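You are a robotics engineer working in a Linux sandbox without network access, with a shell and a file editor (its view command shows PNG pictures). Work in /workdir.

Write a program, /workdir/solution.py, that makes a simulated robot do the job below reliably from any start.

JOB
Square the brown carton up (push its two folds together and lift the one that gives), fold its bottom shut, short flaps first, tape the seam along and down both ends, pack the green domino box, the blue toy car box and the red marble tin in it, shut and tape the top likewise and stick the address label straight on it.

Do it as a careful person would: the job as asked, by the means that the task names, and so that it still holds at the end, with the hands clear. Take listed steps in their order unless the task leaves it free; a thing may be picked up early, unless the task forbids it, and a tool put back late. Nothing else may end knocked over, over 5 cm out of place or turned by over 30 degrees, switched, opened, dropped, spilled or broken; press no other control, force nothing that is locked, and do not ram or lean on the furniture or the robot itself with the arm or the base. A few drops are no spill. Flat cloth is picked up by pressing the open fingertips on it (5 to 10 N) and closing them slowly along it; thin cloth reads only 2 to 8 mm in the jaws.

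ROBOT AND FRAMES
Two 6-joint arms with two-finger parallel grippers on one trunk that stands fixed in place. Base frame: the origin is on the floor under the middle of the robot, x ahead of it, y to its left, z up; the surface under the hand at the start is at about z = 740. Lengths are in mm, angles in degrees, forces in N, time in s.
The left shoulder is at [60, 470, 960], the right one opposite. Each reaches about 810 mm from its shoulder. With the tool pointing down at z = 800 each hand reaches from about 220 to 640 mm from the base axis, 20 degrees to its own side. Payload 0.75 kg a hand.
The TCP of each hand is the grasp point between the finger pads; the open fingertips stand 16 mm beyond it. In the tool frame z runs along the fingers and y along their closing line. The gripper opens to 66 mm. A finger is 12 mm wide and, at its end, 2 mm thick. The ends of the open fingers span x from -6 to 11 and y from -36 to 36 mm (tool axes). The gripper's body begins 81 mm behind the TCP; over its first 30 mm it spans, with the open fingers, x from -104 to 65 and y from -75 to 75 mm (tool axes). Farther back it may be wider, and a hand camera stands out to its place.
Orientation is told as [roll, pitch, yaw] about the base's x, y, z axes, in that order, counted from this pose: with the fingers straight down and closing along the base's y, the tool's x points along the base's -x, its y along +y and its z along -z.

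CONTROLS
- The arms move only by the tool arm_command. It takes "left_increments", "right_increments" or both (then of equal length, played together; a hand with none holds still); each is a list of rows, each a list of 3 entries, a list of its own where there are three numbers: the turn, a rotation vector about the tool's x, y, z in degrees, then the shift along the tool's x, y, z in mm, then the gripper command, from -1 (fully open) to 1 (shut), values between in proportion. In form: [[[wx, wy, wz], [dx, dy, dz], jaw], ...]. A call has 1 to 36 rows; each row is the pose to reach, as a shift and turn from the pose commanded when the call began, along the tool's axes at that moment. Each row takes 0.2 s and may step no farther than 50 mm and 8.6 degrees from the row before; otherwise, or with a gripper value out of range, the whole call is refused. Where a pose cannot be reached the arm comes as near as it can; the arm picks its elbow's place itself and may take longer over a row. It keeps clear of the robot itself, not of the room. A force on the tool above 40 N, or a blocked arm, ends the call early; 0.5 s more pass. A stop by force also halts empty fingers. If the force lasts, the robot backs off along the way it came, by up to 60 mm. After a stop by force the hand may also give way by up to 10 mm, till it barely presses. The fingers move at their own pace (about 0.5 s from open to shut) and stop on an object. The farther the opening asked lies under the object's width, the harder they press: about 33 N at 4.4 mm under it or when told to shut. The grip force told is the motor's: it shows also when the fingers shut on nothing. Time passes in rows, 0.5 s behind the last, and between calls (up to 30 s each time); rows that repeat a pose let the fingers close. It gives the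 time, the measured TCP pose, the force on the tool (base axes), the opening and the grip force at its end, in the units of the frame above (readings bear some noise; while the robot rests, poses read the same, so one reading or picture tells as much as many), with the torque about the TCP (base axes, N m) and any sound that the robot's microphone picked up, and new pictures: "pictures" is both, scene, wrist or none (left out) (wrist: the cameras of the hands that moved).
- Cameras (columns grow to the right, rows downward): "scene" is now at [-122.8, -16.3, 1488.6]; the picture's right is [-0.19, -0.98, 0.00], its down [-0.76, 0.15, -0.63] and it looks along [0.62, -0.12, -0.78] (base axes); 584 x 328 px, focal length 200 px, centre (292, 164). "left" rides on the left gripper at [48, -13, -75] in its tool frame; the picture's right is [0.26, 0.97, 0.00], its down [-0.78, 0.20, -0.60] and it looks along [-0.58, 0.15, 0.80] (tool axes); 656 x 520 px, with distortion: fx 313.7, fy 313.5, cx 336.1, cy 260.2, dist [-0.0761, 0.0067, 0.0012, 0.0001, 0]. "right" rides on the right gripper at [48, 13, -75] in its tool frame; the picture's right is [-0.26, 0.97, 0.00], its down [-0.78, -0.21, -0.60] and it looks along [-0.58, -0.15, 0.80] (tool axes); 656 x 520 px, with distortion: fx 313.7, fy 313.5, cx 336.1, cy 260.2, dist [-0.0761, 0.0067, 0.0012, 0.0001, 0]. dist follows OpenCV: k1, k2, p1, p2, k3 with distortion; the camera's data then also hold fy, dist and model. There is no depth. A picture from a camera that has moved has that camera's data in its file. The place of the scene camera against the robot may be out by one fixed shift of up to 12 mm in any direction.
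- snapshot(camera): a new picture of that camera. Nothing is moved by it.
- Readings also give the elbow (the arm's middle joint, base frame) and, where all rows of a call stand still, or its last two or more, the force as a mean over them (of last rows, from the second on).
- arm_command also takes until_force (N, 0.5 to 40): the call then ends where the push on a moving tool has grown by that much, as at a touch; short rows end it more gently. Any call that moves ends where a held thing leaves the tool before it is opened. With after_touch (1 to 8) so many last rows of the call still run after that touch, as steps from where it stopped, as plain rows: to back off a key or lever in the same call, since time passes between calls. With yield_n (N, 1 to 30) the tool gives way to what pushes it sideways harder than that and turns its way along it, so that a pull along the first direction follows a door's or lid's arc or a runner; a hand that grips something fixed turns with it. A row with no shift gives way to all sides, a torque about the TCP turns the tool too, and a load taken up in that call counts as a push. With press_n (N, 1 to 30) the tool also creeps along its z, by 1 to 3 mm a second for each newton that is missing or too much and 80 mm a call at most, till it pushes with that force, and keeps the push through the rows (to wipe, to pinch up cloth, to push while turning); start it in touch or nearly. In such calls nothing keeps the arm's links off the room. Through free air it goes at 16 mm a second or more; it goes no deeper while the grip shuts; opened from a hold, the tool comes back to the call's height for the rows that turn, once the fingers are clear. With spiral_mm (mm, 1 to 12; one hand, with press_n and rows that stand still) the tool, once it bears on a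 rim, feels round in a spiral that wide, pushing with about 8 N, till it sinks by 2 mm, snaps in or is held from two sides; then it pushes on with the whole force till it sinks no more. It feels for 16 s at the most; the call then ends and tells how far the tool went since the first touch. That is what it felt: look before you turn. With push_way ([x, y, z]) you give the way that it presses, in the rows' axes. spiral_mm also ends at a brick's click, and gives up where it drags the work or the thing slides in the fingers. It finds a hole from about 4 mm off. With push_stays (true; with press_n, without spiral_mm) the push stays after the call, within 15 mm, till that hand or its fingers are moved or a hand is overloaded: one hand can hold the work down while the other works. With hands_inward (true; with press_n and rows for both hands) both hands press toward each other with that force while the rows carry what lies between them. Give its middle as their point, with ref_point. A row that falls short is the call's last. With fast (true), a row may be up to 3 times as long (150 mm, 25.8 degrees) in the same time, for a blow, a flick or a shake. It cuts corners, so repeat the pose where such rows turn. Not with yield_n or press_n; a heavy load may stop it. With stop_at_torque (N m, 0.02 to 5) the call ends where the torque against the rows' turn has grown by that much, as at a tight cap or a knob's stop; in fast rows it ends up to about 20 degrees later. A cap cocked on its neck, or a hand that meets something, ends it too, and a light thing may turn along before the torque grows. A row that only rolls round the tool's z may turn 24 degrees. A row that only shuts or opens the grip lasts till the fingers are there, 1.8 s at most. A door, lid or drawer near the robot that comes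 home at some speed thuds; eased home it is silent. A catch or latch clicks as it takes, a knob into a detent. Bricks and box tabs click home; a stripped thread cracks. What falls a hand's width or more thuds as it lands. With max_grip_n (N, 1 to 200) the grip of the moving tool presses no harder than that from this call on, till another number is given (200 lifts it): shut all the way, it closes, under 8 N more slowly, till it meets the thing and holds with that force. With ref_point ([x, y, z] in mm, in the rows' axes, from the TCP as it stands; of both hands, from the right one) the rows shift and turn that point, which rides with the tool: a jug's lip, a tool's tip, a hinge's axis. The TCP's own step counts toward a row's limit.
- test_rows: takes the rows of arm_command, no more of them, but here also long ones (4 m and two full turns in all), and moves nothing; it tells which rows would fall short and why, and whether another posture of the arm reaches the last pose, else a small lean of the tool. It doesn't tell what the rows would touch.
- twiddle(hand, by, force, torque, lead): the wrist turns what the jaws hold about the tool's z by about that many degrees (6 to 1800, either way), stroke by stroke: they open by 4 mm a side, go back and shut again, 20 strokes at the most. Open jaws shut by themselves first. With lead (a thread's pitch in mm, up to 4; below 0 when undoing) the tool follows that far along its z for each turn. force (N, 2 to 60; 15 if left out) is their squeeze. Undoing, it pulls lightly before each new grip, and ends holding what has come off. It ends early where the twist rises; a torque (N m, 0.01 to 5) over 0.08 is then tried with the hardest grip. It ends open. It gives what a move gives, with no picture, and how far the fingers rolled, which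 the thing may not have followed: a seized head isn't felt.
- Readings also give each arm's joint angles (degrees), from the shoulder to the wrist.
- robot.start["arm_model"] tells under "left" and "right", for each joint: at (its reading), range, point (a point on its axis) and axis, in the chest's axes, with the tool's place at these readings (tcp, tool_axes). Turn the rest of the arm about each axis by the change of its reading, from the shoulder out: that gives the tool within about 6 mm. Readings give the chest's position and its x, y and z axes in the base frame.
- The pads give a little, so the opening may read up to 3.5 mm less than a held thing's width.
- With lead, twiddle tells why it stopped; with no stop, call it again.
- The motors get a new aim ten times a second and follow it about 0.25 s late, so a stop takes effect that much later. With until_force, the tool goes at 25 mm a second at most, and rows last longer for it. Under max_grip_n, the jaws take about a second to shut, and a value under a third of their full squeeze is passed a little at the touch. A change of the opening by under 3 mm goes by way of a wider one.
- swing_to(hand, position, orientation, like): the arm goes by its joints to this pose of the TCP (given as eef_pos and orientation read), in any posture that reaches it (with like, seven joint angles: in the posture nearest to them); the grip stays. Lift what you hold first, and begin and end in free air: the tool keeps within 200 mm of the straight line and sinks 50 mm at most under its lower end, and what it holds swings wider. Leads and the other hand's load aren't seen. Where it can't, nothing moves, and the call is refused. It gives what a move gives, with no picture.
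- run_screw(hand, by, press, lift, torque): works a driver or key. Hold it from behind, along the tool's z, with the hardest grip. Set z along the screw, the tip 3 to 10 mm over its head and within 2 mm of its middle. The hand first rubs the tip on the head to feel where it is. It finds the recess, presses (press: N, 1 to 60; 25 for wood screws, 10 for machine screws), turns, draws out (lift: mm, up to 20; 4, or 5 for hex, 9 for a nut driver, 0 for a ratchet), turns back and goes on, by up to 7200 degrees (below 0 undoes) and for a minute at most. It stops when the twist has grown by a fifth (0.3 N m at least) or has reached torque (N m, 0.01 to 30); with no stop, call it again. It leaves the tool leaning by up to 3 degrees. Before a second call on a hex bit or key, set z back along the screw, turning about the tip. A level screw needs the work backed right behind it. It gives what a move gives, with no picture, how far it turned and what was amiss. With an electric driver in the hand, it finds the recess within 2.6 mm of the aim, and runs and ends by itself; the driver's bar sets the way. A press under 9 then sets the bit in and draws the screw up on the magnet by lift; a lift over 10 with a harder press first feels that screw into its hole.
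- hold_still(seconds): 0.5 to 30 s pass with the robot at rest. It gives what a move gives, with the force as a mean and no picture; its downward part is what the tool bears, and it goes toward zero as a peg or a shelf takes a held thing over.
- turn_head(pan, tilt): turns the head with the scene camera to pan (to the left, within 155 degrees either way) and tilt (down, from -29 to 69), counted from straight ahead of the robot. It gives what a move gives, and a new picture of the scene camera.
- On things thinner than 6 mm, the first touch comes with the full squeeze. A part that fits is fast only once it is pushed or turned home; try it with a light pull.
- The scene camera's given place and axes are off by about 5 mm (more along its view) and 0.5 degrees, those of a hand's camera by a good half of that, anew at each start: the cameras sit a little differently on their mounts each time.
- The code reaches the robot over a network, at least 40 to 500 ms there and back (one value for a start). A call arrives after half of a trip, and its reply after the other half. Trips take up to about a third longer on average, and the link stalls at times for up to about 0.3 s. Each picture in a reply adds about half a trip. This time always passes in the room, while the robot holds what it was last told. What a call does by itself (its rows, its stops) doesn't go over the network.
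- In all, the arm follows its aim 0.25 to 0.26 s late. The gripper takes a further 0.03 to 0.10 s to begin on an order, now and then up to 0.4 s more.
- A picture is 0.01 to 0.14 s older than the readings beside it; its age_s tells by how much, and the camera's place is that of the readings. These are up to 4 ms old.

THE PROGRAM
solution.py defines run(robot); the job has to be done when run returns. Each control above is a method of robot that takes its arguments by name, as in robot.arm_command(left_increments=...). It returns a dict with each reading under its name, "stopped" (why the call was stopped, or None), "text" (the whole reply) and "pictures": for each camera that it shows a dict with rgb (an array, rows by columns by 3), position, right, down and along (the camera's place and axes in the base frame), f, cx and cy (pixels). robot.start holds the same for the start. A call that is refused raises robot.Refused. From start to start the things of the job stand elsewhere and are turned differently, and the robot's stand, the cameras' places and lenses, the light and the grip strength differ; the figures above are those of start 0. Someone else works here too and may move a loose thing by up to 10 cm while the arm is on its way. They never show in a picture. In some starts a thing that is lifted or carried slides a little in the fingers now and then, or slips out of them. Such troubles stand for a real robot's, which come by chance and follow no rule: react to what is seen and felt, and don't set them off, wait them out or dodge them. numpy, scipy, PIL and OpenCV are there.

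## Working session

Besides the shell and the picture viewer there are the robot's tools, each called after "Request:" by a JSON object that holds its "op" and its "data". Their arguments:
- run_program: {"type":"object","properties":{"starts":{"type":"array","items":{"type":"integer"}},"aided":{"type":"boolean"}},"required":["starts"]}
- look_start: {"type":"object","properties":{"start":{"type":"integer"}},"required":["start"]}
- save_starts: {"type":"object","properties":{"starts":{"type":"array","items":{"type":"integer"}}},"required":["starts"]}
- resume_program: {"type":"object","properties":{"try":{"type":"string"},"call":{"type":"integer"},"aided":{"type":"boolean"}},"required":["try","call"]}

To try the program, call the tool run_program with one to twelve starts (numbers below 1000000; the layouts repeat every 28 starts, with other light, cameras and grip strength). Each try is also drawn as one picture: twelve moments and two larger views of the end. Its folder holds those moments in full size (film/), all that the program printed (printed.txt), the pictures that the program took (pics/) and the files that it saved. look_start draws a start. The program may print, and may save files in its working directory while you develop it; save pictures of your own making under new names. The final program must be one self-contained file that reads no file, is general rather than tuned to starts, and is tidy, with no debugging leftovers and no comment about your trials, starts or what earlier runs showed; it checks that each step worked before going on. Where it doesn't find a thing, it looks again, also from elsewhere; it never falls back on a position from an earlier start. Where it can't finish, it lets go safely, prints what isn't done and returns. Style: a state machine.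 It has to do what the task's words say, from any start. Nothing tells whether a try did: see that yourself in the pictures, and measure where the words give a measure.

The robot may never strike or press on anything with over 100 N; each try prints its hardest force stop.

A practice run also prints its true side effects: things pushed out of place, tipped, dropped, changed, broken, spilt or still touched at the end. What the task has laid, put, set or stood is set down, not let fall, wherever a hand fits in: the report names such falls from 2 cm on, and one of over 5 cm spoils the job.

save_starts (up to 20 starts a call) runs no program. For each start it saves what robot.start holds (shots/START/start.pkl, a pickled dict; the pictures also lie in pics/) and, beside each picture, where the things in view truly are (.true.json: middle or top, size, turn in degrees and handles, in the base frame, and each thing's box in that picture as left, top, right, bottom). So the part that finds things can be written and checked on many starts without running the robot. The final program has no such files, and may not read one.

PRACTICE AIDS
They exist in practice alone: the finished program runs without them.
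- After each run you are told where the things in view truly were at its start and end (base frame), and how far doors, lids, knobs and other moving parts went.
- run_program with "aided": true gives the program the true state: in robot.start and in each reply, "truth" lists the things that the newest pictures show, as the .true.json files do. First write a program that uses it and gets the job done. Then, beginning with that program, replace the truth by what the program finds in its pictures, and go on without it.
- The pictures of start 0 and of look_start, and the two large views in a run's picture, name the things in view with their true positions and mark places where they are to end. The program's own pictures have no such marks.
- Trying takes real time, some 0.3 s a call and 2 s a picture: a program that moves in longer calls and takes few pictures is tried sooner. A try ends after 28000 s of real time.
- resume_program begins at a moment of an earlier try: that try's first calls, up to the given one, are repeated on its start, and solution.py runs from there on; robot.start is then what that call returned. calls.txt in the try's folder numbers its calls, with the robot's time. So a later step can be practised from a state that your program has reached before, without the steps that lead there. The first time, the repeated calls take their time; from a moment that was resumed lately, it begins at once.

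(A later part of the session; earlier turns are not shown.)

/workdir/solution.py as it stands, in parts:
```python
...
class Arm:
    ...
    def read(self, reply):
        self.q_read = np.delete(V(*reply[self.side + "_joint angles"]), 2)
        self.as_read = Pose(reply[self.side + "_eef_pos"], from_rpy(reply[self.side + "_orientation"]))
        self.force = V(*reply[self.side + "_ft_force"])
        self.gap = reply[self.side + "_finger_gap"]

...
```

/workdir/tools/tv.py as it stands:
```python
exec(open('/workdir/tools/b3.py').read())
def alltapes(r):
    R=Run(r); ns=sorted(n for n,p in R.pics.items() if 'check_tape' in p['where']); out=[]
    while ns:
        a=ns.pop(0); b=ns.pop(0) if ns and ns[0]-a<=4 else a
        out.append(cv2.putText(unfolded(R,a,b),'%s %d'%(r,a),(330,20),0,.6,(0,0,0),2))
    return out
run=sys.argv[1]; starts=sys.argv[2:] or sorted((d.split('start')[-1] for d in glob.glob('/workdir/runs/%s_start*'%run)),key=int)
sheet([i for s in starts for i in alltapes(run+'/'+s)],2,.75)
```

Request:
{"op": "run_program", "data": {"starts": [56,58,63,65,66,67,68,70,59,69,71,75], "aided": true}}

```text
start 56: the program ran to its end; ended at 1178 s after 509 calls; force stops 0; side effects: none; picture: runs/087_start56/film.png
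truly, at the start (base frame, mm): brown carton middle [419.0, -63.0, 742.0], turned -74.0 degrees; green domino box middle [451.0, 163.0, 758.0], turned 131.0 degrees; brown carton inside top [376.0, -76.0, 828.0], turned -74.0 degrees; blue toy car box middle [504.0, 304.0, 760.0], turned 11.0 degrees; red marble tin middle [321.0, -396.0, 766.0], turned -101.0 degrees; address label middle [606.0, 181.0, 815.0], turned -103.0 degrees; brown carton front bottom flap middle [329.0, -90.0, 742.0], turned to 0.0 degrees (shut 90.0, open 0.0); brown carton left bottom flap middle [323.0, -55.0, 749.0], turned to 0.0 degrees (shut 90.0, open 0.0); brown carton back bottom flap middle [377.0, -253.0, 752.0], turned to 0.0 degrees (shut 90.0, open 0.0); brown carton left wall middle [409.0, -30.0, 749.0], turned to 2.0 degrees (shut 90.0, open 0.0); brown carton back wall middle [467.0, -226.0, 752.0], turned to 178.0 degrees (shut 90.0, open 0.0); brown carton left top flap middle [496.0, -4.0, 749.0], turned to 0.0 degrees (shut 90.0, open 0.0); brown carton front top flap middle [509.0, -37.0, 742.0], turned to 0.0 degrees (shut 90.0, open 0.0); brown carton back top flap middle [557.0, -200.0, 752.0], turned to 0.0 degrees (shut 90.0, open 0.0); label feeder middle [638.0, 174.0, 777.0], turned -103.0 degrees
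truly, at the end (base frame, mm): brown carton middle [332.0, -141.0, 792.0], turned 141.0 degrees; address label middle [368.0, -96.0, 845.0], turned -130.0 degrees; red tape gun middle [554.0, -447.0, 769.0], turned 4.0 degrees; brown carton left top flap middle [448.0, -124.0, 839.0], turned to 90.0 degrees (shut 90.0, open 0.0); brown carton left wall middle [482.0, -151.0, 792.0], turned to 90.0 degrees (shut 90.0, open 0.0); brown carton front top flap middle [360.0, -107.0, 843.0], turned to 90.2 degrees (shut 90.0, open 0.0)
truly, parts that move: brown carton front bottom flap turns from 90 (shut) to 0 (open) degrees: 0 at the start, 0 to 90.9 on the way, 90.2 at the end; brown carton left bottom flap turns from 90 (shut) to 0 (open) degrees: 0 at the start, 0 to 161.7 on the way, 89.8 at the end; brown carton back bottom flap turns from 90 (shut) to 0 (open) degrees: 0 at the start, 0 to 90.6 on the way, 90 at the end; brown carton left wall turns from 90 (shut) to 0 (open) degrees: 2 at the start, 2 to 135 on the way, 90 at the end; brown carton back wall turns from 90 (shut) to 0 (open) degrees: 178 at the start, 45 to 178 on the way, 90 at the end; brown carton left top flap turns from 90 (shut) to 0 (open) degrees: 0 at the start, 0 to 157.5 on the way, 90 at the end; brown carton front top flap turns from 90 (shut) to 0 (open) degrees: 0 at the start, -0.4 to 90.3 on the way, 90.2 at the end; brown carton back top flap turns from 90 (shut) to 0 (open) degrees: 0 at the start, -2.8 to 90.3 on the way, 90 at the end

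start 58: the program ran to its end; ended at 1106 s after 474 calls; force stops 0; side effects: none; picture: runs/087_start58/film.png
truly, at the start (base frame, mm): green domino box middle [453.0, 155.0, 758.0], turned -131.0 degrees; brown carton inside top [427.0, -83.0, 828.0], turned -100.0 degrees; blue toy car box middle [424.0, 312.0, 760.0], turned -47.0 degrees; red marble tin middle [330.0, -479.0, 766.0], turned 57.0 degrees; address label middle [619.0, 177.0, 815.0], turned -74.0 degrees; brown carton back bottom flap middle [348.0, -242.0, 752.0], turned to 0.0 degrees (shut 90.0, open 0.0); brown carton front bottom flap middle [379.0, -75.0, 742.0], turned to 0.0 degrees (shut 90.0, open 0.0); brown carton back wall middle [441.0, -258.0, 752.0], turned to 178.0 degrees (shut 90.0, open 0.0); brown carton left bottom flap middle [389.0, -41.0, 749.0], turned to 0.0 degrees (shut 90.0, open 0.0); brown carton left wall middle [477.0, -57.0, 749.0], turned to 2.0 degrees (shut 90.0, open 0.0); brown carton back top flap middle [533.0, -275.0, 752.0], turned to 0.0 degrees (shut 90.0, open 0.0); brown carton front top flap middle [563.0, -108.0, 742.0], turned to 0.0 degrees (shut 90.0, open 0.0); brown carton left top flap middle [566.0, -73.0, 749.0], turned to 0.0 degrees (shut 90.0, open 0.0); label feeder middle [651.0, 187.0, 777.0], turned -74.0 degrees; red tape gun middle [573.0, -455.0, 769.0], turned 23.0 degrees
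truly, at the end (base frame, mm): brown carton middle [324.0, -149.0, 792.0], turned 138.0 degrees; address label middle [361.0, -103.0, 845.0], turned -132.0 degrees; red tape gun middle [577.0, -452.0, 769.0], turned 24.0 degrees; brown carton left top flap middle [440.0, -136.0, 839.0], turned to 90.1 degrees (shut 90.0, open 0.0); brown carton left wall middle [472.0, -164.0, 792.0], turned to 89.0 degrees (shut 90.0, open 0.0); brown carton front top flap middle [353.0, -117.0, 843.0], turned to 90.3 degrees (shut 90.0, open 0.0); label feeder middle [651.0, 187.0, 777.0], turned -74.0 degrees
truly, parts that move: brown carton back bottom flap turns from 90 (shut) to 0 (open) degrees: 0 at the start, 0 to 90.7 on the way, 90 at the end; brown carton front bottom flap turns from 90 (shut) to 0 (open) degrees: 0 at the start, 0 to 90.8 on the way, 90.3 at the end; brown carton back wall turns from 90 (shut) to 0 (open) degrees: 178 at the start, 45 to 178 on the way, 91 at the end; brown carton left bottom flap turns from 90 (shut) to 0 (open) degrees: 0 at the start, 0 to 154.5 on the way, 89.8 at the end; brown carton left wall turns from 90 (shut) to 0 (open) degrees: 2 at the start, 2 to 135 on the way, 89 at the end; brown carton back top flap turns from 90 (shut) to 0 (open) degrees: 0 at the start, -2.8 to 90.3 on the way, 90 at the end; brown carton front top flap turns from 90 (shut) to 0 (open) degrees: 0 at the start, -0.2 to 90.3 on the way, 90.3 at the end; brown carton left top flap turns from 90 (shut) to 0 (open) degrees: 0 at the start, 0 to 163.3 on the way, 90.1 at the end

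start 63: the program ran to its end; ended at 1117 s after 467 calls; force stops 0; side effects: none; picture: runs/087_start63/film.png
truly, at the start (base frame, mm): brown carton middle [426.0, -65.0, 742.0], turned -90.0 degrees; green domino box middle [370.0, 183.0, 758.0], turned 28.0 degrees; brown carton inside top [381.0, -65.0, 828.0], turned -90.0 degrees; blue toy car box middle [471.0, 357.0, 760.0], turned -71.0 degrees; red marble tin middle [294.0, -446.0, 766.0], turned -81.0 degrees; address label middle [579.0, 170.0, 815.0], turned -119.0 degrees; brown carton front bottom flap middle [332.0, -65.0, 742.0], turned to 0.0 degrees (shut 90.0, open 0.0); brown carton left bottom flap middle [336.0, -29.0, 749.0], turned to 0.0 degrees (shut 90.0, open 0.0); brown carton left wall middle [426.0, -30.0, 749.0], turned to 2.0 degrees (shut 90.0, open 0.0); brown carton back bottom flap middle [332.0, -234.0, 752.0], turned to 0.0 degrees (shut 90.0, open 0.0); brown carton back wall middle [425.0, -235.0, 752.0], turned to 178.0 degrees (shut 90.0, open 0.0); brown carton left top flap middle [516.0, -30.0, 749.0], turned to 0.0 degrees (shut 90.0, open 0.0); brown carton front top flap middle [520.0, -65.0, 742.0], turned to 0.0 degrees (shut 90.0, open 0.0); brown carton back top flap middle [519.0, -235.0, 752.0], turned to 0.0 degrees (shut 90.0, open 0.0); label feeder middle [607.0, 154.0, 777.0], turned -119.0 degrees
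truly, at the end (base frame, mm): brown carton middle [334.0, -142.0, 792.0], turned 140.0 degrees; address label middle [369.0, -96.0, 845.0], turned -130.0 degrees; red tape gun middle [538.0, -464.0, 769.0], turned -29.0 degrees; brown carton left top flap middle [450.0, -127.0, 839.0], turned to 90.0 degrees (shut 90.0, open 0.0); brown carton left wall middle [483.0, -154.0, 792.0], turned to 89.6 degrees (shut 90.0, open 0.0); brown carton front top flap middle [362.0, -109.0, 843.0], turned to 90.2 degrees (shut 90.0, open 0.0)
truly, parts that move: brown carton front bottom flap turns from 90 (shut) to 0 (open) degrees: 0 at the start, 0 to 90.8 on the way, 90.3 at the end; brown carton left bottom flap turns from 90 (shut) to 0 (open) degrees: 0 at the start, 0 to 155.5 on the way, 89.8 at the end; brown carton left wall turns from 90 (shut) to 0 (open) degrees: 2 at the start, 2 to 135 on the way, 89.6 at the end; brown carton back bottom flap turns from 90 (shut) to 0 (open) degrees: 0 at the start, 0 to 90.7 on the way, 90 at the end; brown carton back wall turns from 90 (shut) to 0 (open) degrees: 178 at the start, 45 to 178 on the way, 90.4 at the end; brown carton left top flap turns from 90 (shut) to 0 (open) degrees: 0 at the start, 0 to 159.6 on the way, 90 at the end; brown carton front top flap turns from 90 (shut) to 0 (open) degrees: 0 at the start, -0.5 to 90.3 on the way, 90.2 at the end; brown carton back top flap turns from 90 (shut) to 0 (open) degrees: 0 at the start, -2.2 to 90.3 on the way, 90 at the end

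start 65: the program ran to its end; ended at 1214 s after 466 calls; force stops 0; side effects: none; picture: runs/087_start65/film.png
truly, at the start (base frame, mm): brown carton middle [447.0, -61.0, 742.0], turned -94.0 degrees; green domino box middle [351.0, 197.0, 758.0], turned -163.0 degrees; brown carton inside top [402.0, -58.0, 828.0], turned -94.0 degrees; blue toy car box middle [372.0, 326.0, 760.0], turned 128.0 degrees; red marble tin middle [360.0, -420.0, 766.0], turned -90.0 degrees; address label middle [573.0, 190.0, 815.0], turned -90.0 degrees; brown carton back bottom flap middle [342.0, -224.0, 752.0], turned to 0.0 degrees (shut 90.0, open 0.0); brown carton front bottom flap middle [353.0, -54.0, 742.0], turned to 0.0 degrees (shut 90.0, open 0.0); brown carton left bottom flap middle [360.0, -20.0, 749.0], turned to 0.0 degrees (shut 90.0, open 0.0); brown carton back wall middle [436.0, -230.0, 752.0], turned to 178.0 degrees (shut 90.0, open 0.0); brown carton left wall middle [449.0, -26.0, 749.0], turned to 2.0 degrees (shut 90.0, open 0.0); brown carton back top flap middle [529.0, -236.0, 752.0], turned to 0.0 degrees (shut 90.0, open 0.0); brown carton front top flap middle [541.0, -67.0, 742.0], turned to 0.0 degrees (shut 90.0, open 0.0); brown carton left top flap middle [539.0, -32.0, 749.0], turned to 0.0 degrees (shut 90.0, open 0.0)
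truly, at the end (base frame, mm): brown carton middle [327.0, -150.0, 792.0], turned 138.0 degrees; address label middle [362.0, -102.0, 845.0], turned -131.0 degrees; red tape gun middle [521.0, -466.0, 769.0], turned 10.0 degrees; brown carton left top flap middle [442.0, -137.0, 839.0], turned to 90.0 degrees (shut 90.0, open 0.0); brown carton left wall middle [474.0, -165.0, 792.0], turned to 88.9 degrees (shut 90.0, open 0.0); brown carton front top flap middle [355.0, -118.0, 843.0], turned to 90.2 degrees (shut 90.0, open 0.0); label feeder middle [606.0, 190.0, 777.0], turned -90.0 degrees
truly, parts that move: brown carton back bottom flap turns from 90 (shut) to 0 (open) degrees: 0 at the start, 0 to 90.4 on the way, 90 at the end; brown carton front bottom flap turns from 90 (shut) to 0 (open) degrees: 0 at the start, 0 to 90.5 on the way, 90.2 at the end; brown carton left bottom flap turns from 90 (shut) to 0 (open) degrees: 0 at the start, 0 to 151.7 on the way, 89.8 at the end; brown carton back wall turns from 90 (shut) to 0 (open) degrees: 178 at the start, 45 to 178 on the way, 91.1 at the end; brown carton left wall turns from 90 (shut) to 0 (open) degrees: 2 at the start, 2 to 135 on the way, 88.9 at the end; brown carton back top flap turns from 90 (shut) to 0 (open) degrees: 0 at the start, -2.6 to 90.3 on the way, 90 at the end; brown carton front top flap turns from 90 (shut) to 0 (open) degrees: 0 at the start, -0.7 to 90.3 on the way, 90.2 at the end; brown carton left top flap turns from 90 (shut) to 0 (open) degrees: 0 at the start, 0 to 158.6 on the way, 90 at the end

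start 66: the program ran to its end; ended at 1144 s after 491 calls; force stops 0; side effects: none; picture: runs/087_start66/film.png
truly, at the start (base frame, mm): brown carton middle [450.0, -21.0, 742.0], turned -95.0 degrees; green domino box middle [392.0, 210.0, 758.0], turned 27.0 degrees; brown carton inside top [406.0, -18.0, 828.0], turned -95.0 degrees; blue toy car box middle [395.0, 387.0, 760.0], turned -131.0 degrees; red marble tin middle [406.0, -409.0, 766.0], turned -88.0 degrees; address label middle [605.0, 184.0, 815.0], turned -65.0 degrees; brown carton left bottom flap middle [363.0, 21.0, 749.0], turned to 0.0 degrees (shut 90.0, open 0.0); brown carton left wall middle [453.0, 14.0, 749.0], turned to 2.0 degrees (shut 90.0, open 0.0); brown carton front bottom flap middle [356.0, -14.0, 742.0], turned to 0.0 degrees (shut 90.0, open 0.0); label feeder middle [635.0, 198.0, 777.0], turned -65.0 degrees; brown carton back bottom flap middle [343.0, -183.0, 752.0], turned to 0.0 degrees (shut 90.0, open 0.0); brown carton left top flap middle [542.0, 7.0, 749.0], turned to 0.0 degrees (shut 90.0, open 0.0); brown carton front top flap middle [544.0, -29.0, 742.0], turned to 0.0 degrees (shut 90.0, open 0.0); brown carton back wall middle [437.0, -191.0, 752.0], turned to 178.0 degrees (shut 90.0, open 0.0); brown carton back top flap middle [530.0, -198.0, 752.0], turned to 0.0 degrees (shut 90.0, open 0.0)
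truly, at the end (base frame, mm): brown carton middle [332.0, -146.0, 792.0], turned 139.0 degrees; address label middle [367.0, -100.0, 845.0], turned -129.0 degrees; red tape gun middle [632.0, -414.0, 769.0], turned 16.0 degrees; brown carton left top flap middle [446.0, -131.0, 838.0], turned to 91.4 degrees (shut 90.0, open 0.0); brown carton left wall middle [480.0, -159.0, 792.0], turned to 88.6 degrees (shut 90.0, open 0.0); brown carton front top flap middle [360.0, -113.0, 843.0], turned to 90.2 degrees (shut 90.0, open 0.0); label feeder middle [635.0, 198.0, 777.0], turned -65.0 degrees
truly, parts that move: brown carton left bottom flap turns from 90 (shut) to 0 (open) degrees: 0 at the start, 0 to 159.7 on the way, 89.8 at the end; brown carton left wall turns from 90 (shut) to 0 (open) degrees: 2 at the start, 2 to 135 on the way, 88.6 at the end; brown carton front bottom flap turns from 90 (shut) to 0 (open) degrees: 0 at the start, 0 to 90.7 on the way, 90.3 at the end; brown carton back bottom flap turns from 90 (shut) to 0 (open) degrees: 0 at the start, 0 to 90.6 on the way, 90 at the end; brown carton left top flap turns from 90 (shut) to 0 (open) degrees: 0 at the start, 0 to 161.7 on the way, 91.4 at the end; brown carton front top flap turns from 90 (shut) to 0 (open) degrees: 0 at the start, -0.4 to 90.4 on the way, 90.2 at the end; brown carton back wall turns from 90 (shut) to 0 (open) degrees: 178 at the start, 45 to 178 on the way, 91.4 at the end; brown carton back top flap turns from 90 (shut) to 0 (open) degrees: 0 at the start, -2.2 to 90.3 on the way, 90.1 at the end

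start 67: the program ran to its end; ended at 1379 s after 486 calls; force stops 0; side effects: none; picture: runs/087_start67/film.png
truly, at the start (base frame, mm): brown carton middle [475.0, -65.0, 742.0], turned -98.0 degrees; green domino box middle [436.0, 138.0, 758.0], turned -165.0 degrees; brown carton inside top [431.0, -59.0, 828.0], turned -98.0 degrees; blue toy car box middle [494.0, 324.0, 760.0], turned -104.0 degrees; red marble tin middle [336.0, -406.0, 766.0], turned -92.0 degrees; address label middle [598.0, 230.0, 815.0], turned -113.0 degrees; brown carton front bottom flap middle [383.0, -52.0, 742.0], turned to 0.0 degrees (shut 90.0, open 0.0); brown carton back bottom flap middle [358.0, -220.0, 752.0], turned to 0.0 degrees (shut 90.0, open 0.0); brown carton left bottom flap middle [392.0, -17.0, 749.0], turned to 0.0 degrees (shut 90.0, open 0.0); brown carton back wall middle [451.0, -233.0, 752.0], turned to 178.0 degrees (shut 90.0, open 0.0); brown carton left wall middle [480.0, -31.0, 749.0], turned to 2.0 degrees (shut 90.0, open 0.0); brown carton front top flap middle [568.0, -79.0, 742.0], turned to 0.0 degrees (shut 90.0, open 0.0); brown carton back top flap middle [543.0, -247.0, 752.0], turned to 0.0 degrees (shut 90.0, open 0.0); brown carton left top flap middle [569.0, -44.0, 749.0], turned to 0.0 degrees (shut 90.0, open 0.0); label feeder middle [629.0, 217.0, 777.0], turned -113.0 degrees
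truly, at the end (base frame, mm): brown carton middle [334.0, -146.0, 792.0], turned 139.0 degrees; address label middle [367.0, -98.0, 845.0], turned -131.0 degrees; red tape gun middle [577.0, -497.0, 769.0], turned 7.0 degrees; brown carton left top flap middle [450.0, -132.0, 839.0], turned to 89.9 degrees (shut 90.0, open 0.0); brown carton left wall middle [483.0, -161.0, 792.0], turned to 89.9 degrees (shut 90.0, open 0.0); label feeder middle [629.0, 217.0, 777.0], turned -113.0 degrees; brown carton front top flap middle [362.0, -114.0, 843.0], turned to 90.2 degrees (shut 90.0, open 0.0)
truly, parts that move: brown carton front bottom flap turns from 90 (shut) to 0 (open) degrees: 0 at the start, 0 to 91.4 on the way, 90.3 at the end; brown carton back bottom flap turns from 90 (shut) to 0 (open) degrees: 0 at the start, 0 to 91.4 on the way, 90 at the end; brown carton left bottom flap turns from 90 (shut) to 0 (open) degrees: 0 at the start, 0 to 161.8 on the way, 89.8 at the end; brown carton back wall turns from 90 (shut) to 0 (open) degrees: 178 at the start, 45 to 178 on the way, 90.1 at the end; brown carton left wall turns from 90 (shut) to 0 (open) degrees: 2 at the start, 2 to 135 on the way, 89.9 at the end; brown carton front top flap turns from 90 (shut) to 0 (open) degrees: 0 at the start, -0.1 to 90.3 on the way, 90.2 at the end; brown carton back top flap turns from 90 (shut) to 0 (open) degrees: 0 at the start, -2.4 to 90.3 on the way, 90 at the end; brown carton left top flap turns from 90 (shut) to 0 (open) degrees: 0 at the start, 0 to 158.9 on the way, 89.9 at the end

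start 68: the program ran to its end; ended at 1148 s after 487 calls; force stops 0; side effects: none; picture: runs/087_start68/film.png
truly, at the start (base frame, mm): brown carton middle [470.0, -27.0, 742.0], turned -74.0 degrees; green domino box middle [436.0, 154.0, 758.0], turned -171.0 degrees; brown carton inside top [427.0, -40.0, 828.0], turned -74.0 degrees; blue toy car box middle [429.0, 312.0, 760.0], turned -133.0 degrees; red marble tin middle [387.0, -405.0, 766.0], turned -72.0 degrees; address label middle [672.0, 203.0, 815.0], turned -75.0 degrees; brown carton back bottom flap middle [428.0, -217.0, 752.0], turned to 0.0 degrees (shut 90.0, open 0.0); brown carton front bottom flap middle [380.0, -53.0, 742.0], turned to 0.0 degrees (shut 90.0, open 0.0); brown carton left bottom flap middle [374.0, -19.0, 749.0], turned to 0.0 degrees (shut 90.0, open 0.0); brown carton left wall middle [460.0, 7.0, 749.0], turned to 2.0 degrees (shut 90.0, open 0.0); brown carton back wall middle [518.0, -190.0, 752.0], turned to 178.0 degrees (shut 90.0, open 0.0); brown carton left top flap middle [547.0, 32.0, 749.0], turned to 0.0 degrees (shut 90.0, open 0.0); brown carton front top flap middle [560.0, -1.0, 742.0], turned to 0.0 degrees (shut 90.0, open 0.0); brown carton back top flap middle [608.0, -164.0, 752.0], turned to 0.0 degrees (shut 90.0, open 0.0)
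truly, at the end (base frame, mm): brown carton middle [356.0, -145.0, 792.0], turned 140.0 degrees; address label middle [390.0, -98.0, 845.0], turned -131.0 degrees; red tape gun middle [583.0, -488.0, 769.0], turned 29.0 degrees; brown carton left top flap middle [473.0, -129.0, 839.0], turned to 90.0 degrees (shut 90.0, open 0.0); brown carton left wall middle [505.0, -157.0, 792.0], turned to 90.1 degrees (shut 90.0, open 0.0); brown carton front top flap middle [384.0, -112.0, 843.0], turned to 90.2 degrees (shut 90.0, open 0.0)
truly, parts that move: brown carton back bottom flap turns from 90 (shut) to 0 (open) degrees: 0 at the start, 0 to 90.6 on the way, 90.1 at the end; brown carton front bottom flap turns from 90 (shut) to 0 (open) degrees: 0 at the start, 0 to 90.8 on the way, 90.3 at the end; brown carton left bottom flap turns from 90 (shut) to 0 (open) degrees: 0 at the start, 0 to 152.1 on the way, 89.8 at the end; brown carton left wall turns from 90 (shut) to 0 (open) degrees: 2 at the start, 2 to 135 on the way, 90.1 at the end; brown carton back wall turns from 90 (shut) to 0 (open) degrees: 178 at the start, 45 to 178 on the way, 89.9 at the end; brown carton left top flap turns from 90 (shut) to 0 (open) degrees: 0 at the start, 0 to 156.6 on the way, 90 at the end; brown carton front top flap turns from 90 (shut) to 0 (open) degrees: 0 at the start, -0.6 to 90.3 on the way, 90.2 at the end; brown carton back top flap turns from 90 (shut) to 0 (open) degrees: 0 at the start, -3.3 to 90.3 on the way, 90 at the end

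start 70: the program ran to its end; ended at 1153 s after 516 calls; force stops 0; side effects: none; picture: runs/087_start70/film.png
truly, at the start (base frame, mm): brown carton middle [490.0, -50.0, 742.0], turned -94.0 degrees; green domino box middle [483.0, 123.0, 758.0], turned -5.0 degrees; brown carton inside top [445.0, -47.0, 828.0], turned -94.0 degrees; blue toy car box middle [452.0, 300.0, 760.0], turned 124.0 degrees; red marble tin middle [332.0, -470.0, 766.0], turned 20.0 degrees; address label middle [622.0, 224.0, 815.0], turned -73.0 degrees; brown carton back bottom flap middle [384.0, -212.0, 752.0], turned to 0.0 degrees (shut 90.0, open 0.0); brown carton front bottom flap middle [396.0, -43.0, 742.0], turned to 0.0 degrees (shut 90.0, open 0.0); brown carton left bottom flap middle [403.0, -8.0, 749.0], turned to 0.0 degrees (shut 90.0, open 0.0); brown carton back wall middle [478.0, -219.0, 752.0], turned to 178.0 degrees (shut 90.0, open 0.0); brown carton left wall middle [492.0, -15.0, 749.0], turned to 2.0 degrees (shut 90.0, open 0.0); brown carton back top flap middle [571.0, -226.0, 752.0], turned to 0.0 degrees (shut 90.0, open 0.0); brown carton front top flap middle [583.0, -57.0, 742.0], turned to 0.0 degrees (shut 90.0, open 0.0); brown carton left top flap middle [582.0, -21.0, 749.0], turned to 0.0 degrees (shut 90.0, open 0.0); label feeder middle [653.0, 234.0, 777.0], turned -73.0 degrees
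truly, at the end (base frame, mm): brown carton middle [347.0, -144.0, 792.0], turned 140.0 degrees; address label middle [382.0, -96.0, 845.0], turned -130.0 degrees; red tape gun middle [592.0, -441.0, 769.0], turned 16.0 degrees; brown carton left top flap middle [462.0, -129.0, 839.0], turned to 90.3 degrees (shut 90.0, open 0.0); brown carton left wall middle [495.0, -156.0, 792.0], turned to 89.0 degrees (shut 90.0, open 0.0); brown carton front top flap middle [375.0, -111.0, 843.0], turned to 90.2 degrees (shut 90.0, open 0.0); label feeder middle [653.0, 234.0, 777.0], turned -73.0 degrees
truly, parts that move: brown carton back bottom flap turns from 90 (shut) to 0 (open) degrees: 0 at the start, 0 to 90.7 on the way, 90.1 at the end; brown carton front bottom flap turns from 90 (shut) to 0 (open) degrees: 0 at the start, 0 to 91 on the way, 90.3 at the end; brown carton left bottom flap turns from 90 (shut) to 0 (open) degrees: 0 at the start, 0 to 161.6 on the way, 89.8 at the end; brown carton back wall turns from 90 (shut) to 0 (open) degrees: 178 at the start, 45 to 178 on the way, 91 at the end; brown carton left wall turns from 90 (shut) to 0 (open) degrees: 2 at the start, 2 to 135 on the way, 89 at the end; brown carton back top flap turns from 90 (shut) to 0 (open) degrees: 0 at the start, -4.2 to 90.3 on the way, 90 at the end; brown carton front top flap turns from 90 (shut) to 0 (open) degrees: 0 at the start, 0 to 90.3 on the way, 90.2 at the end; brown carton left top flap turns from 90 (shut) to 0 (open) degrees: 0 at the start, -0.4 to 159.3 on the way, 90.3 at the end

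start 59: the program ran to its end; ended at 1122 s after 484 calls; force stops 0; side effects: none; picture: runs/087_start59/film.png
truly, at the start (base frame, mm): brown carton middle [428.0, -24.0, 742.0], turned -80.0 degrees; green domino box middle [480.0, 151.0, 758.0], turned -5.0 degrees; brown carton inside top [384.0, -32.0, 828.0], turned -80.0 degrees; blue toy car box middle [446.0, 323.0, 760.0], turned 109.0 degrees; red marble tin middle [402.0, -407.0, 766.0], turned -79.0 degrees; address label middle [624.0, 171.0, 815.0], turned -98.0 degrees; brown carton front bottom flap middle [335.0, -40.0, 742.0], turned to 0.0 degrees (shut 90.0, open 0.0); brown carton left bottom flap middle [333.0, -5.0, 749.0], turned to 0.0 degrees (shut 90.0, open 0.0); brown carton back bottom flap middle [365.0, -208.0, 752.0], turned to 0.0 degrees (shut 90.0, open 0.0); brown carton left wall middle [422.0, 10.0, 749.0], turned to 2.0 degrees (shut 90.0, open 0.0); brown carton back wall middle [457.0, -192.0, 752.0], turned to 178.0 degrees (shut 90.0, open 0.0); brown carton left top flap middle [510.0, 26.0, 749.0], turned to 0.0 degrees (shut 90.0, open 0.0); brown carton front top flap middle [520.0, -8.0, 742.0], turned to 0.0 degrees (shut 90.0, open 0.0); brown carton back top flap middle [550.0, -175.0, 752.0], turned to 0.0 degrees (shut 90.0, open 0.0); label feeder middle [656.0, 167.0, 777.0], turned -98.0 degrees
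truly, at the end (base frame, mm): brown carton middle [349.0, -143.0, 792.0], turned 139.0 degrees; address label middle [384.0, -95.0, 845.0], turned -131.0 degrees; red tape gun middle [636.0, -412.0, 769.0], turned 17.0 degrees; brown carton left top flap middle [464.0, -128.0, 838.0], turned to 92.0 degrees (shut 90.0, open 0.0); brown carton left wall middle [497.0, -156.0, 792.0], turned to 88.8 degrees (shut 90.0, open 0.0); brown carton front top flap middle [377.0, -110.0, 843.0], turned to 90.2 degrees (shut 90.0, open 0.0)
truly, parts that move: brown carton front bottom flap turns from 90 (shut) to 0 (open) degrees: 0 at the start, 0 to 90.8 on the way, 90.2 at the end; brown carton left bottom flap turns from 90 (shut) to 0 (open) degrees: 0 at the start, 0 to 153.6 on the way, 89.8 at the end; brown carton back bottom flap turns from 90 (shut) to 0 (open) degrees: 0 at the start, 0 to 90.6 on the way, 90 at the end; brown carton left wall turns from 90 (shut) to 0 (open) degrees: 2 at the start, 2 to 135 on the way, 88.8 at the end; brown carton back wall turns from 90 (shut) to 0 (open) degrees: 178 at the start, 45 to 178 on the way, 91.2 at the end; brown carton left top flap turns from 90 (shut) to 0 (open) degrees: 0 at the start, 0 to 160.1 on the way, 92 at the end; brown carton front top flap turns from 90 (shut) to 0 (open) degrees: 0 at the start, -0.2 to 90.4 on the way, 90.2 at the end; brown carton back top flap turns from 90 (shut) to 0 (open) degrees: 0 at the start, -2.8 to 90.3 on the way, 90 at the end

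start 69: the program ran to its end; ended at 1191 s after 496 calls; force stops 0; side effects: none; picture: runs/087_start69/film.png
truly, at the start (base frame, mm): brown carton middle [403.0, -53.0, 742.0], turned -91.0 degrees; green domino box middle [320.0, 163.0, 758.0], turned -16.0 degrees; brown carton inside top [359.0, -52.0, 828.0], turned -91.0 degrees; blue toy car box middle [394.0, 300.0, 760.0], turned -134.0 degrees; red marble tin middle [368.0, -395.0, 766.0], turned -118.0 degrees; address label middle [534.0, 209.0, 815.0], turned -61.0 degrees; brown carton front bottom flap middle [309.0, -51.0, 742.0], turned to 0.0 degrees (shut 90.0, open 0.0); brown carton left bottom flap middle [314.0, -16.0, 749.0], turned to 0.0 degrees (shut 90.0, open 0.0); brown carton back bottom flap middle [306.0, -221.0, 752.0], turned to 0.0 degrees (shut 90.0, open 0.0); brown carton left wall middle [404.0, -17.0, 749.0], turned to 2.0 degrees (shut 90.0, open 0.0); brown carton back wall middle [400.0, -222.0, 752.0], turned to 178.0 degrees (shut 90.0, open 0.0); brown carton front top flap middle [497.0, -54.0, 742.0], turned to 0.0 degrees (shut 90.0, open 0.0); brown carton left top flap middle [494.0, -19.0, 749.0], turned to 0.0 degrees (shut 90.0, open 0.0); brown carton back top flap middle [494.0, -224.0, 752.0], turned to 0.0 degrees (shut 90.0, open 0.0); label feeder middle [562.0, 225.0, 777.0], turned -61.0 degrees; leaflet middle [735.0, -102.0, 873.0], turned -87.0 degrees
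truly, at the end (base frame, mm): brown carton middle [334.0, -145.0, 792.0], turned 140.0 degrees; address label middle [367.0, -98.0, 845.0], turned -130.0 degrees; red tape gun middle [442.0, -519.0, 769.0], turned 15.0 degrees; label feeder middle [562.0, 225.0, 777.0], turned -61.0 degrees; brown carton left top flap middle [449.0, -128.0, 839.0], turned to 90.0 degrees (shut 90.0, open 0.0); brown carton left wall middle [482.0, -155.0, 792.0], turned to 89.2 degrees (shut 90.0, open 0.0); brown carton front top flap middle [361.0, -112.0, 843.0], turned to 90.2 degrees (shut 90.0, open 0.0)
truly, parts that move: brown carton front bottom flap turns from 90 (shut) to 0 (open) degrees: 0 at the start, 0 to 90.8 on the way, 90.2 at the end; brown carton left bottom flap turns from 90 (shut) to 0 (open) degrees: 0 at the start, 0 to 159.8 on the way, 89.8 at the end; brown carton back bottom flap turns from 90 (shut) to 0 (open) degrees: 0 at the start, 0 to 90.7 on the way, 90 at the end; brown carton left wall turns from 90 (shut) to 0 (open) degrees: 2 at the start, 2 to 135 on the way, 89.2 at the end; brown carton back wall turns from 90 (shut) to 0 (open) degrees: 178 at the start, 45 to 178 on the way, 90.8 at the end; brown carton front top flap turns from 90 (shut) to 0 (open) degrees: 0 at the start, -0.1 to 90.3 on the way, 90.2 at the end; brown carton left top flap turns from 90 (shut) to 0 (open) degrees: 0 at the start, 0 to 159.3 on the way, 90 at the end; brown carton back top flap turns from 90 (shut) to 0 (open) degrees: 0 at the start, -3.2 to 90.3 on the way, 90 at the end

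start 71: the program ran to its end; ended at 1141 s after 477 calls; force stops 0; side effects: none; picture: runs/087_start71/film.png
truly, at the start (base frame, mm): green domino box middle [483.0, 185.0, 758.0], turned -8.0 degrees; brown carton inside top [460.0, -45.0, 828.0], turned -90.0 degrees; blue toy car box middle [543.0, 305.0, 760.0], turned 71.0 degrees; red marble tin middle [410.0, -420.0, 766.0], turned -90.0 degrees; address label middle [623.0, 190.0, 815.0], turned -90.0 degrees; brown carton back bottom flap middle [411.0, -215.0, 752.0], turned to 0.0 degrees (shut 90.0, open 0.0); brown carton front bottom flap middle [411.0, -45.0, 742.0], turned to 0.0 degrees (shut 90.0, open 0.0); brown carton left bottom flap middle [415.0, -10.0, 749.0], turned to 0.0 degrees (shut 90.0, open 0.0); brown carton back wall middle [505.0, -215.0, 752.0], turned to 178.0 degrees (shut 90.0, open 0.0); brown carton left wall middle [505.0, -10.0, 749.0], turned to 2.0 degrees (shut 90.0, open 0.0); label feeder middle [656.0, 190.0, 777.0], turned -90.0 degrees; brown carton back top flap middle [599.0, -215.0, 752.0], turned to 0.0 degrees (shut 90.0, open 0.0); brown carton left top flap middle [595.0, -10.0, 749.0], turned to 0.0 degrees (shut 90.0, open 0.0); brown carton front top flap middle [599.0, -45.0, 742.0], turned to 0.0 degrees (shut 90.0, open 0.0)
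truly, at the end (base frame, mm): brown carton middle [355.0, -141.0, 792.0], turned 139.0 degrees; address label middle [390.0, -92.0, 845.0], turned -130.0 degrees; red tape gun middle [576.0, -464.0, 769.0], turned 10.0 degrees; brown carton left top flap middle [470.0, -125.0, 837.0], turned to 92.5 degrees (shut 90.0, open 0.0); brown carton left wall middle [503.0, -153.0, 792.0], turned to 89.2 degrees (shut 90.0, open 0.0); brown carton front top flap middle [383.0, -108.0, 843.0], turned to 90.2 degrees (shut 90.0, open 0.0)
truly, parts that move: brown carton back bottom flap turns from 90 (shut) to 0 (open) degrees: 0 at the start, 0 to 90.6 on the way, 90.1 at the end; brown carton front bottom flap turns from 90 (shut) to 0 (open) degrees: 0 at the start, 0 to 90.8 on the way, 90.1 at the end; brown carton left bottom flap turns from 90 (shut) to 0 (open) degrees: 0 at the start, 0 to 156.1 on the way, 89.8 at the end; brown carton back wall turns from 90 (shut) to 0 (open) degrees: 178 at the start, 45 to 178 on the way, 90.8 at the end; brown carton left wall turns from 90 (shut) to 0 (open) degrees: 2 at the start, 2 to 135 on the way, 89.2 at the end; brown carton back top flap turns from 90 (shut) to 0 (open) degrees: 0 at the start, -2.6 to 90.3 on the way, 90 at the end; brown carton left top flap turns from 90 (shut) to 0 (open) degrees: 0 at the start, 0 to 163.3 on the way, 92.5 at the end; brown carton front top flap turns from 90 (shut) to 0 (open) degrees: 0 at the start, 0 to 90.4 on the way, 90.2 at the end

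start 75: the program ran to its end; ended at 1173 s after 497 calls; force stops 0; side effects: none; picture: runs/087_start75/film.png
truly, at the start (base frame, mm): brown carton middle [479.0, -52.0, 742.0], turned -90.0 degrees; green domino box middle [459.0, 188.0, 758.0], turned 26.0 degrees; brown carton inside top [434.0, -51.0, 828.0], turned -90.0 degrees; blue toy car box middle [559.0, 314.0, 760.0], turned 18.0 degrees; red marble tin middle [385.0, -421.0, 766.0], turned -101.0 degrees; address label middle [586.0, 173.0, 815.0], turned -95.0 degrees; brown carton back bottom flap middle [385.0, -221.0, 752.0], turned to 0.0 degrees (shut 90.0, open 0.0); brown carton front bottom flap middle [385.0, -51.0, 742.0], turned to 0.0 degrees (shut 90.0, open 0.0); brown carton left bottom flap middle [389.0, -16.0, 749.0], turned to 0.0 degrees (shut 90.0, open 0.0); brown carton back wall middle [478.0, -221.0, 752.0], turned to 178.0 degrees (shut 90.0, open 0.0); brown carton left wall middle [479.0, -16.0, 749.0], turned to 2.0 degrees (shut 90.0, open 0.0); brown carton back top flap middle [572.0, -222.0, 752.0], turned to 0.0 degrees (shut 90.0, open 0.0); brown carton front top flap middle [573.0, -52.0, 742.0], turned to 0.0 degrees (shut 90.0, open 0.0); brown carton left top flap middle [569.0, -17.0, 749.0], turned to 0.0 degrees (shut 90.0, open 0.0); label feeder middle [619.0, 171.0, 777.0], turned -95.0 degrees
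truly, at the end (base frame, mm): brown carton middle [347.0, -146.0, 792.0], turned 139.0 degrees; address label middle [381.0, -99.0, 845.0], turned -132.0 degrees; red tape gun middle [579.0, -435.0, 769.0], turned 27.0 degrees; brown carton left top flap middle [461.0, -132.0, 839.0], turned to 90.0 degrees (shut 90.0, open 0.0); brown carton left wall middle [494.0, -159.0, 792.0], turned to 88.0 degrees (shut 90.0, open 0.0); brown carton front top flap middle [376.0, -114.0, 843.0], turned to 90.2 degrees (shut 90.0, open 0.0)
truly, parts that move: brown carton back bottom flap turns from 90 (shut) to 0 (open) degrees: 0 at the start, 0 to 90.4 on the way, 90 at the end; brown carton front bottom flap turns from 90 (shut) to 0 (open) degrees: 0 at the start, 0 to 90.5 on the way, 90.2 at the end; brown carton left bottom flap turns from 90 (shut) to 0 (open) degrees: 0 at the start, 0 to 153 on the way, 89.8 at the end; brown carton back wall turns from 90 (shut) to 0 (open) degrees: 178 at the start, 45 to 178 on the way, 92 at the end; brown carton left wall turns from 90 (shut) to 0 (open) degrees: 2 at the start, 2 to 135 on the way, 88 at the end; brown carton back top flap turns from 90 (shut) to 0 (open) degrees: 0 at the start, -3.4 to 90.3 on the way, 90 at the end; brown carton front top flap turns from 90 (shut) to 0 (open) degrees: 0 at the start, -0.2 to 90.3 on the way, 90.2 at the end; brown carton left top flap turns from 90 (shut) to 0 (open) degrees: 0 at the start, 0 to 158.6 on the way, 90 at the end
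```

```bash
cd /workdir && tools/sum 087 && python3 tools/tv.py 087
```

```text
56: lo sq72 up fb fs hs g T187 s82 ct to P252 P298 P333 ft363 hs g T424 s55 s81 s82 ct L471 cl DONE lab [ -1 -30 105] -1/0 end509
58: lo sq72 up fb fs hs g T179 s82 ct to P244 P274 P306 ft334 hs g T391 s82 ct L436 cl DONE lab [ -4 -29 105] 0/0 end474
59: lo sq91 up fb fs hs g T194 s82 ct to P258 P286 P316 ft344 hs g T403 s81 ct L448 cl DONE lab [ -5 -28 105] 0/0 end484
63: lo sq72 up fb fs hs g T176 s82 ct to P240 P272 P303 ft332 hs g T388 s81 s82 ct L433 cl DONE lab [ -4 -29 105] 0/0 end467
65: lo sq70 up fb fs hs g T172 ct to P238 P268 P299 ft327 hs g T384 s82 ct L432 cl DONE lab [ -5 -29 105] 0/0 end466
66: lo sq70 up fb SHIFT142 fs hs g T198 s82 ct to P263 P291 P321 ft349 hs g T410 s82 ct L457 cl DONE lab [ -4 -30 105] 2/0 end491
67: lo sq72 up fb fs hs g T193 s82 ct to P259 P288 P321 ft349 hs g T405 s82 ct L451 cl DONE lab [ -6 -29 105] 0/0 end486
68: lo sq92 up fb fs hs g T197 s82 ct to P261 P289 P319 ft349 hs g T404 s81 s82 ct L451 cl DONE lab [ -4 -29 105] -1/0 end487
69: lo sq82 up fb fs hs g T188 s82 ct to P252 P288 P322 ft350 hs g T411 s55 s82 ct L460 cl DONE lab [ -4 -29 105] 0/0 end496
70: lo sq83 sq119 up fb fs hs g T227 s82 ct to P290 P318 P348 ft378 hs g T437 s81 s82 ct L482 cl DONE lab [ -5 -28 105] 1/0 end516
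71: lo sq70 up fb fs hs g T173 s82 ct to P239 P269 (moved toy 276) P313 ft341 hs g T399 s81 s82 ct L444 cl DONE lab [ -5 -28 105] 0/0 end477
75: lo sq82 up fb fs hs g T187 s82 ct to P254 P286 P318 ft349 hs g T408 s55 s82 ct L458 cl DONE lab [ -6 -30 105] -1/0 end497
```

View /workdir/view/a.png

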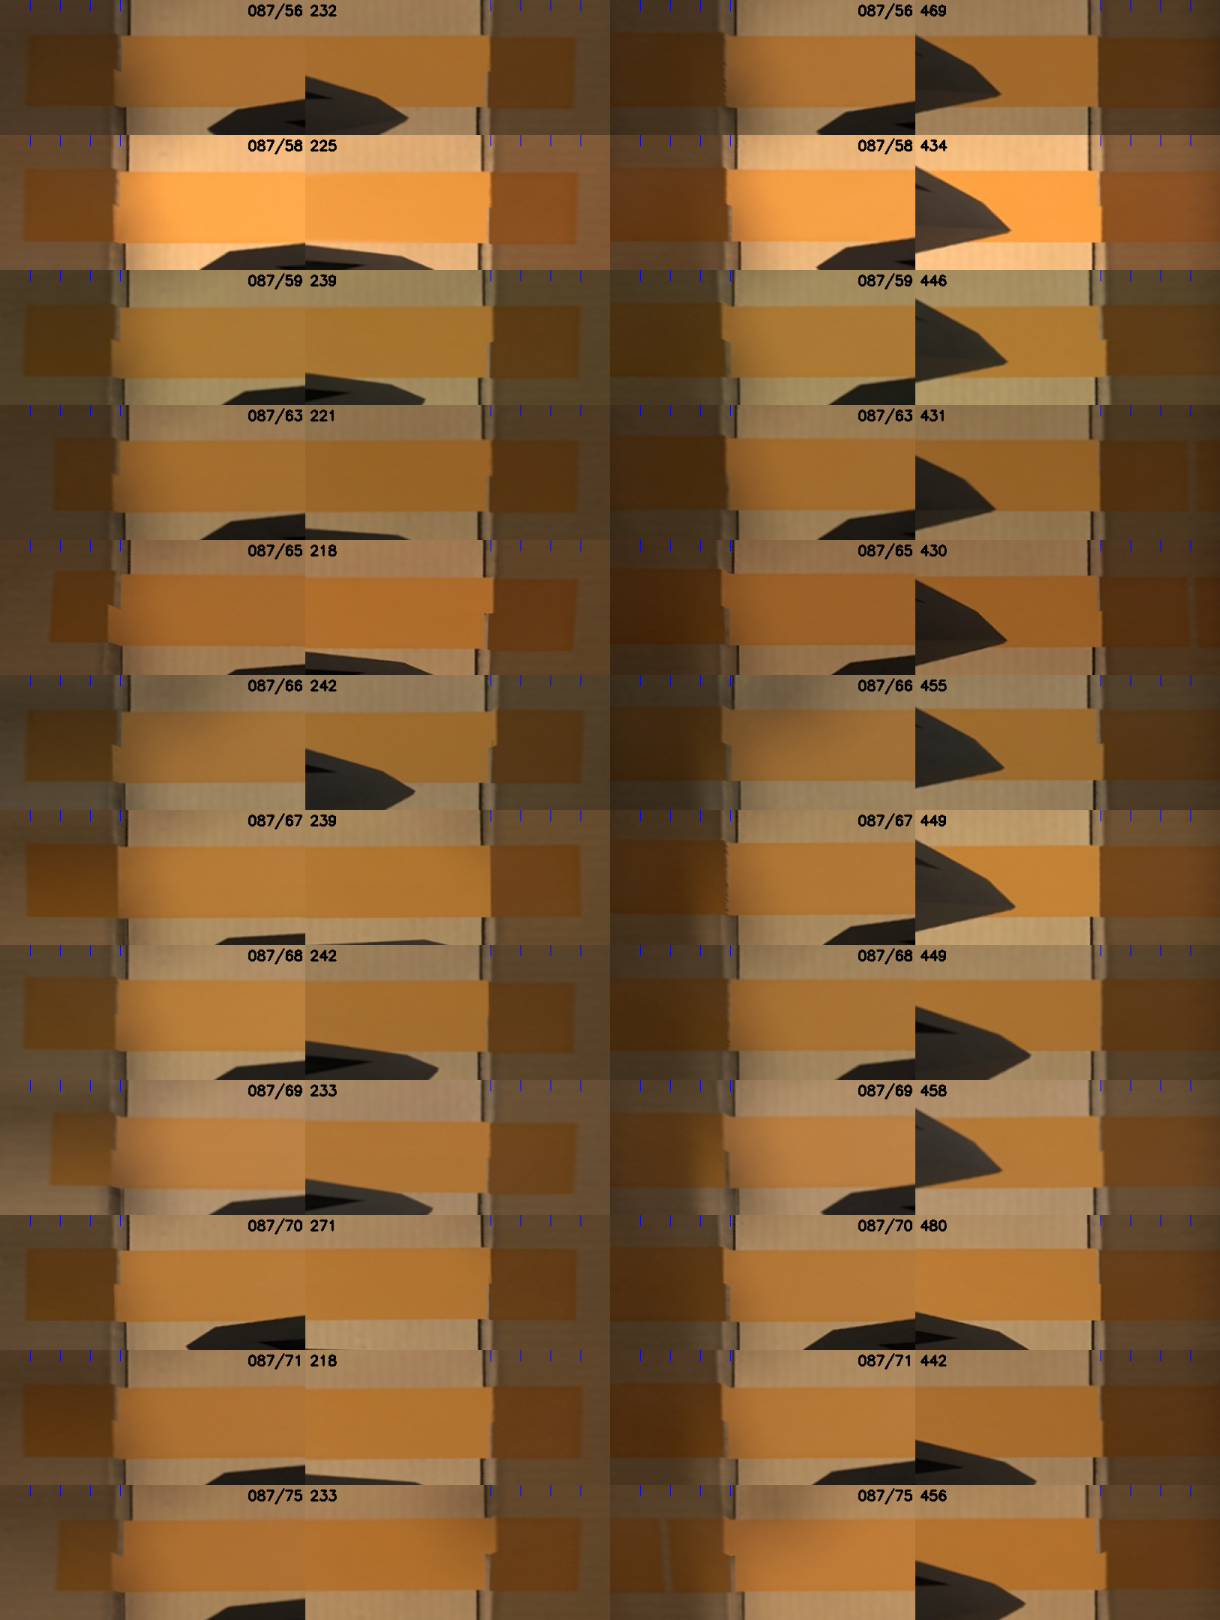

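```bash
cd /workdir && tools/mk final && (python3 -m pyflakes solution.py 2>&1 | head); awk '{ if (length($0)>130) n++ ; if (length($0)>120) m++} END {print n, m, NR}' solution.py; awk 'length($0)>130 {print FILENAME":"FNR": "length($0)}' src/*.py; python3 - <<'E'
import ast,re,collections
s=open('/workdir/solution.py').read(); t=ast.parse(s)
names=collections.Counter()
for n in ast.walk(t):
    if isinstance(n,ast.Name) and isinstance(n.ctx,ast.Load): names[n.id]+=1
    if isinstance(n,ast.Attribute) and isinstance(n.ctx,ast.Load): names[n.attr]+=1
    if isinstance(n,ast.Constant) and isinstance(n.value,str): names[n.value]+=1
for n in ast.walk(t):
    if isinstance(n,(ast.FunctionDef,ast.ClassDef)) and not names[n.name] and not n.name.startswith('__'): print('unused def',n.name)
    if isinstance(n,(ast.Import,ast.ImportFrom)):
        for a in n.names:
            if not names[a.asname or a.name]: print('unused import',a.name)
    if isinstance(n,ast.Attribute) and isinstance(n.ctx,ast.Store) and not names[n.attr]: print('unused attr',n.attr)
    if isinstance(n,ast.Name) and isinstance(n.ctx,ast.Store) and not names[n.id] and n.id!='_': print('unused name',n.id)
for f in ast.walk(t):
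    if isinstance(f,ast.FunctionDef):
        used={n.id for n in ast.walk(f) if isinstance(n,ast.Name) and isinstance(n.ctx,ast.Load)}
        st={n.id for n in ast.walk(f) if isinstance(n,ast.Name) and isinstance(n.ctx,ast.Store)}|{a.arg for a in f.args.args}
        for u in st-used-{'_','self'}: print('unused local',f.name,u)
E
grep -n "print(" solution.py
```

```text
built 06:44:32
python3.13: No module named pyflakes
15 48 2064
src/c_rig.py:75: 135
src/c_rig.py:237: 131
src/e_calib.py:90: 142
src/f_things.py:60: 138
src/f_things.py:109: 138
src/h_job.py:197: 141
src/h_job.py:213: 136
src/h_job.py:298: 138
src/h_job.py:310: 131
src/h_job.py:336: 136
src/h_job.py:362: 133
src/h_job.py:489: 145
src/h_job.py:495: 144
src/h_job.py:497: 144
src/y_run.py:13: 142
unused local fit row
2026:            print("Not done: the label is on the carton, but not straight.")
2054:                print("Not done:", self.not_done())
2059:                print("%s: %s" % (state, trouble))
```

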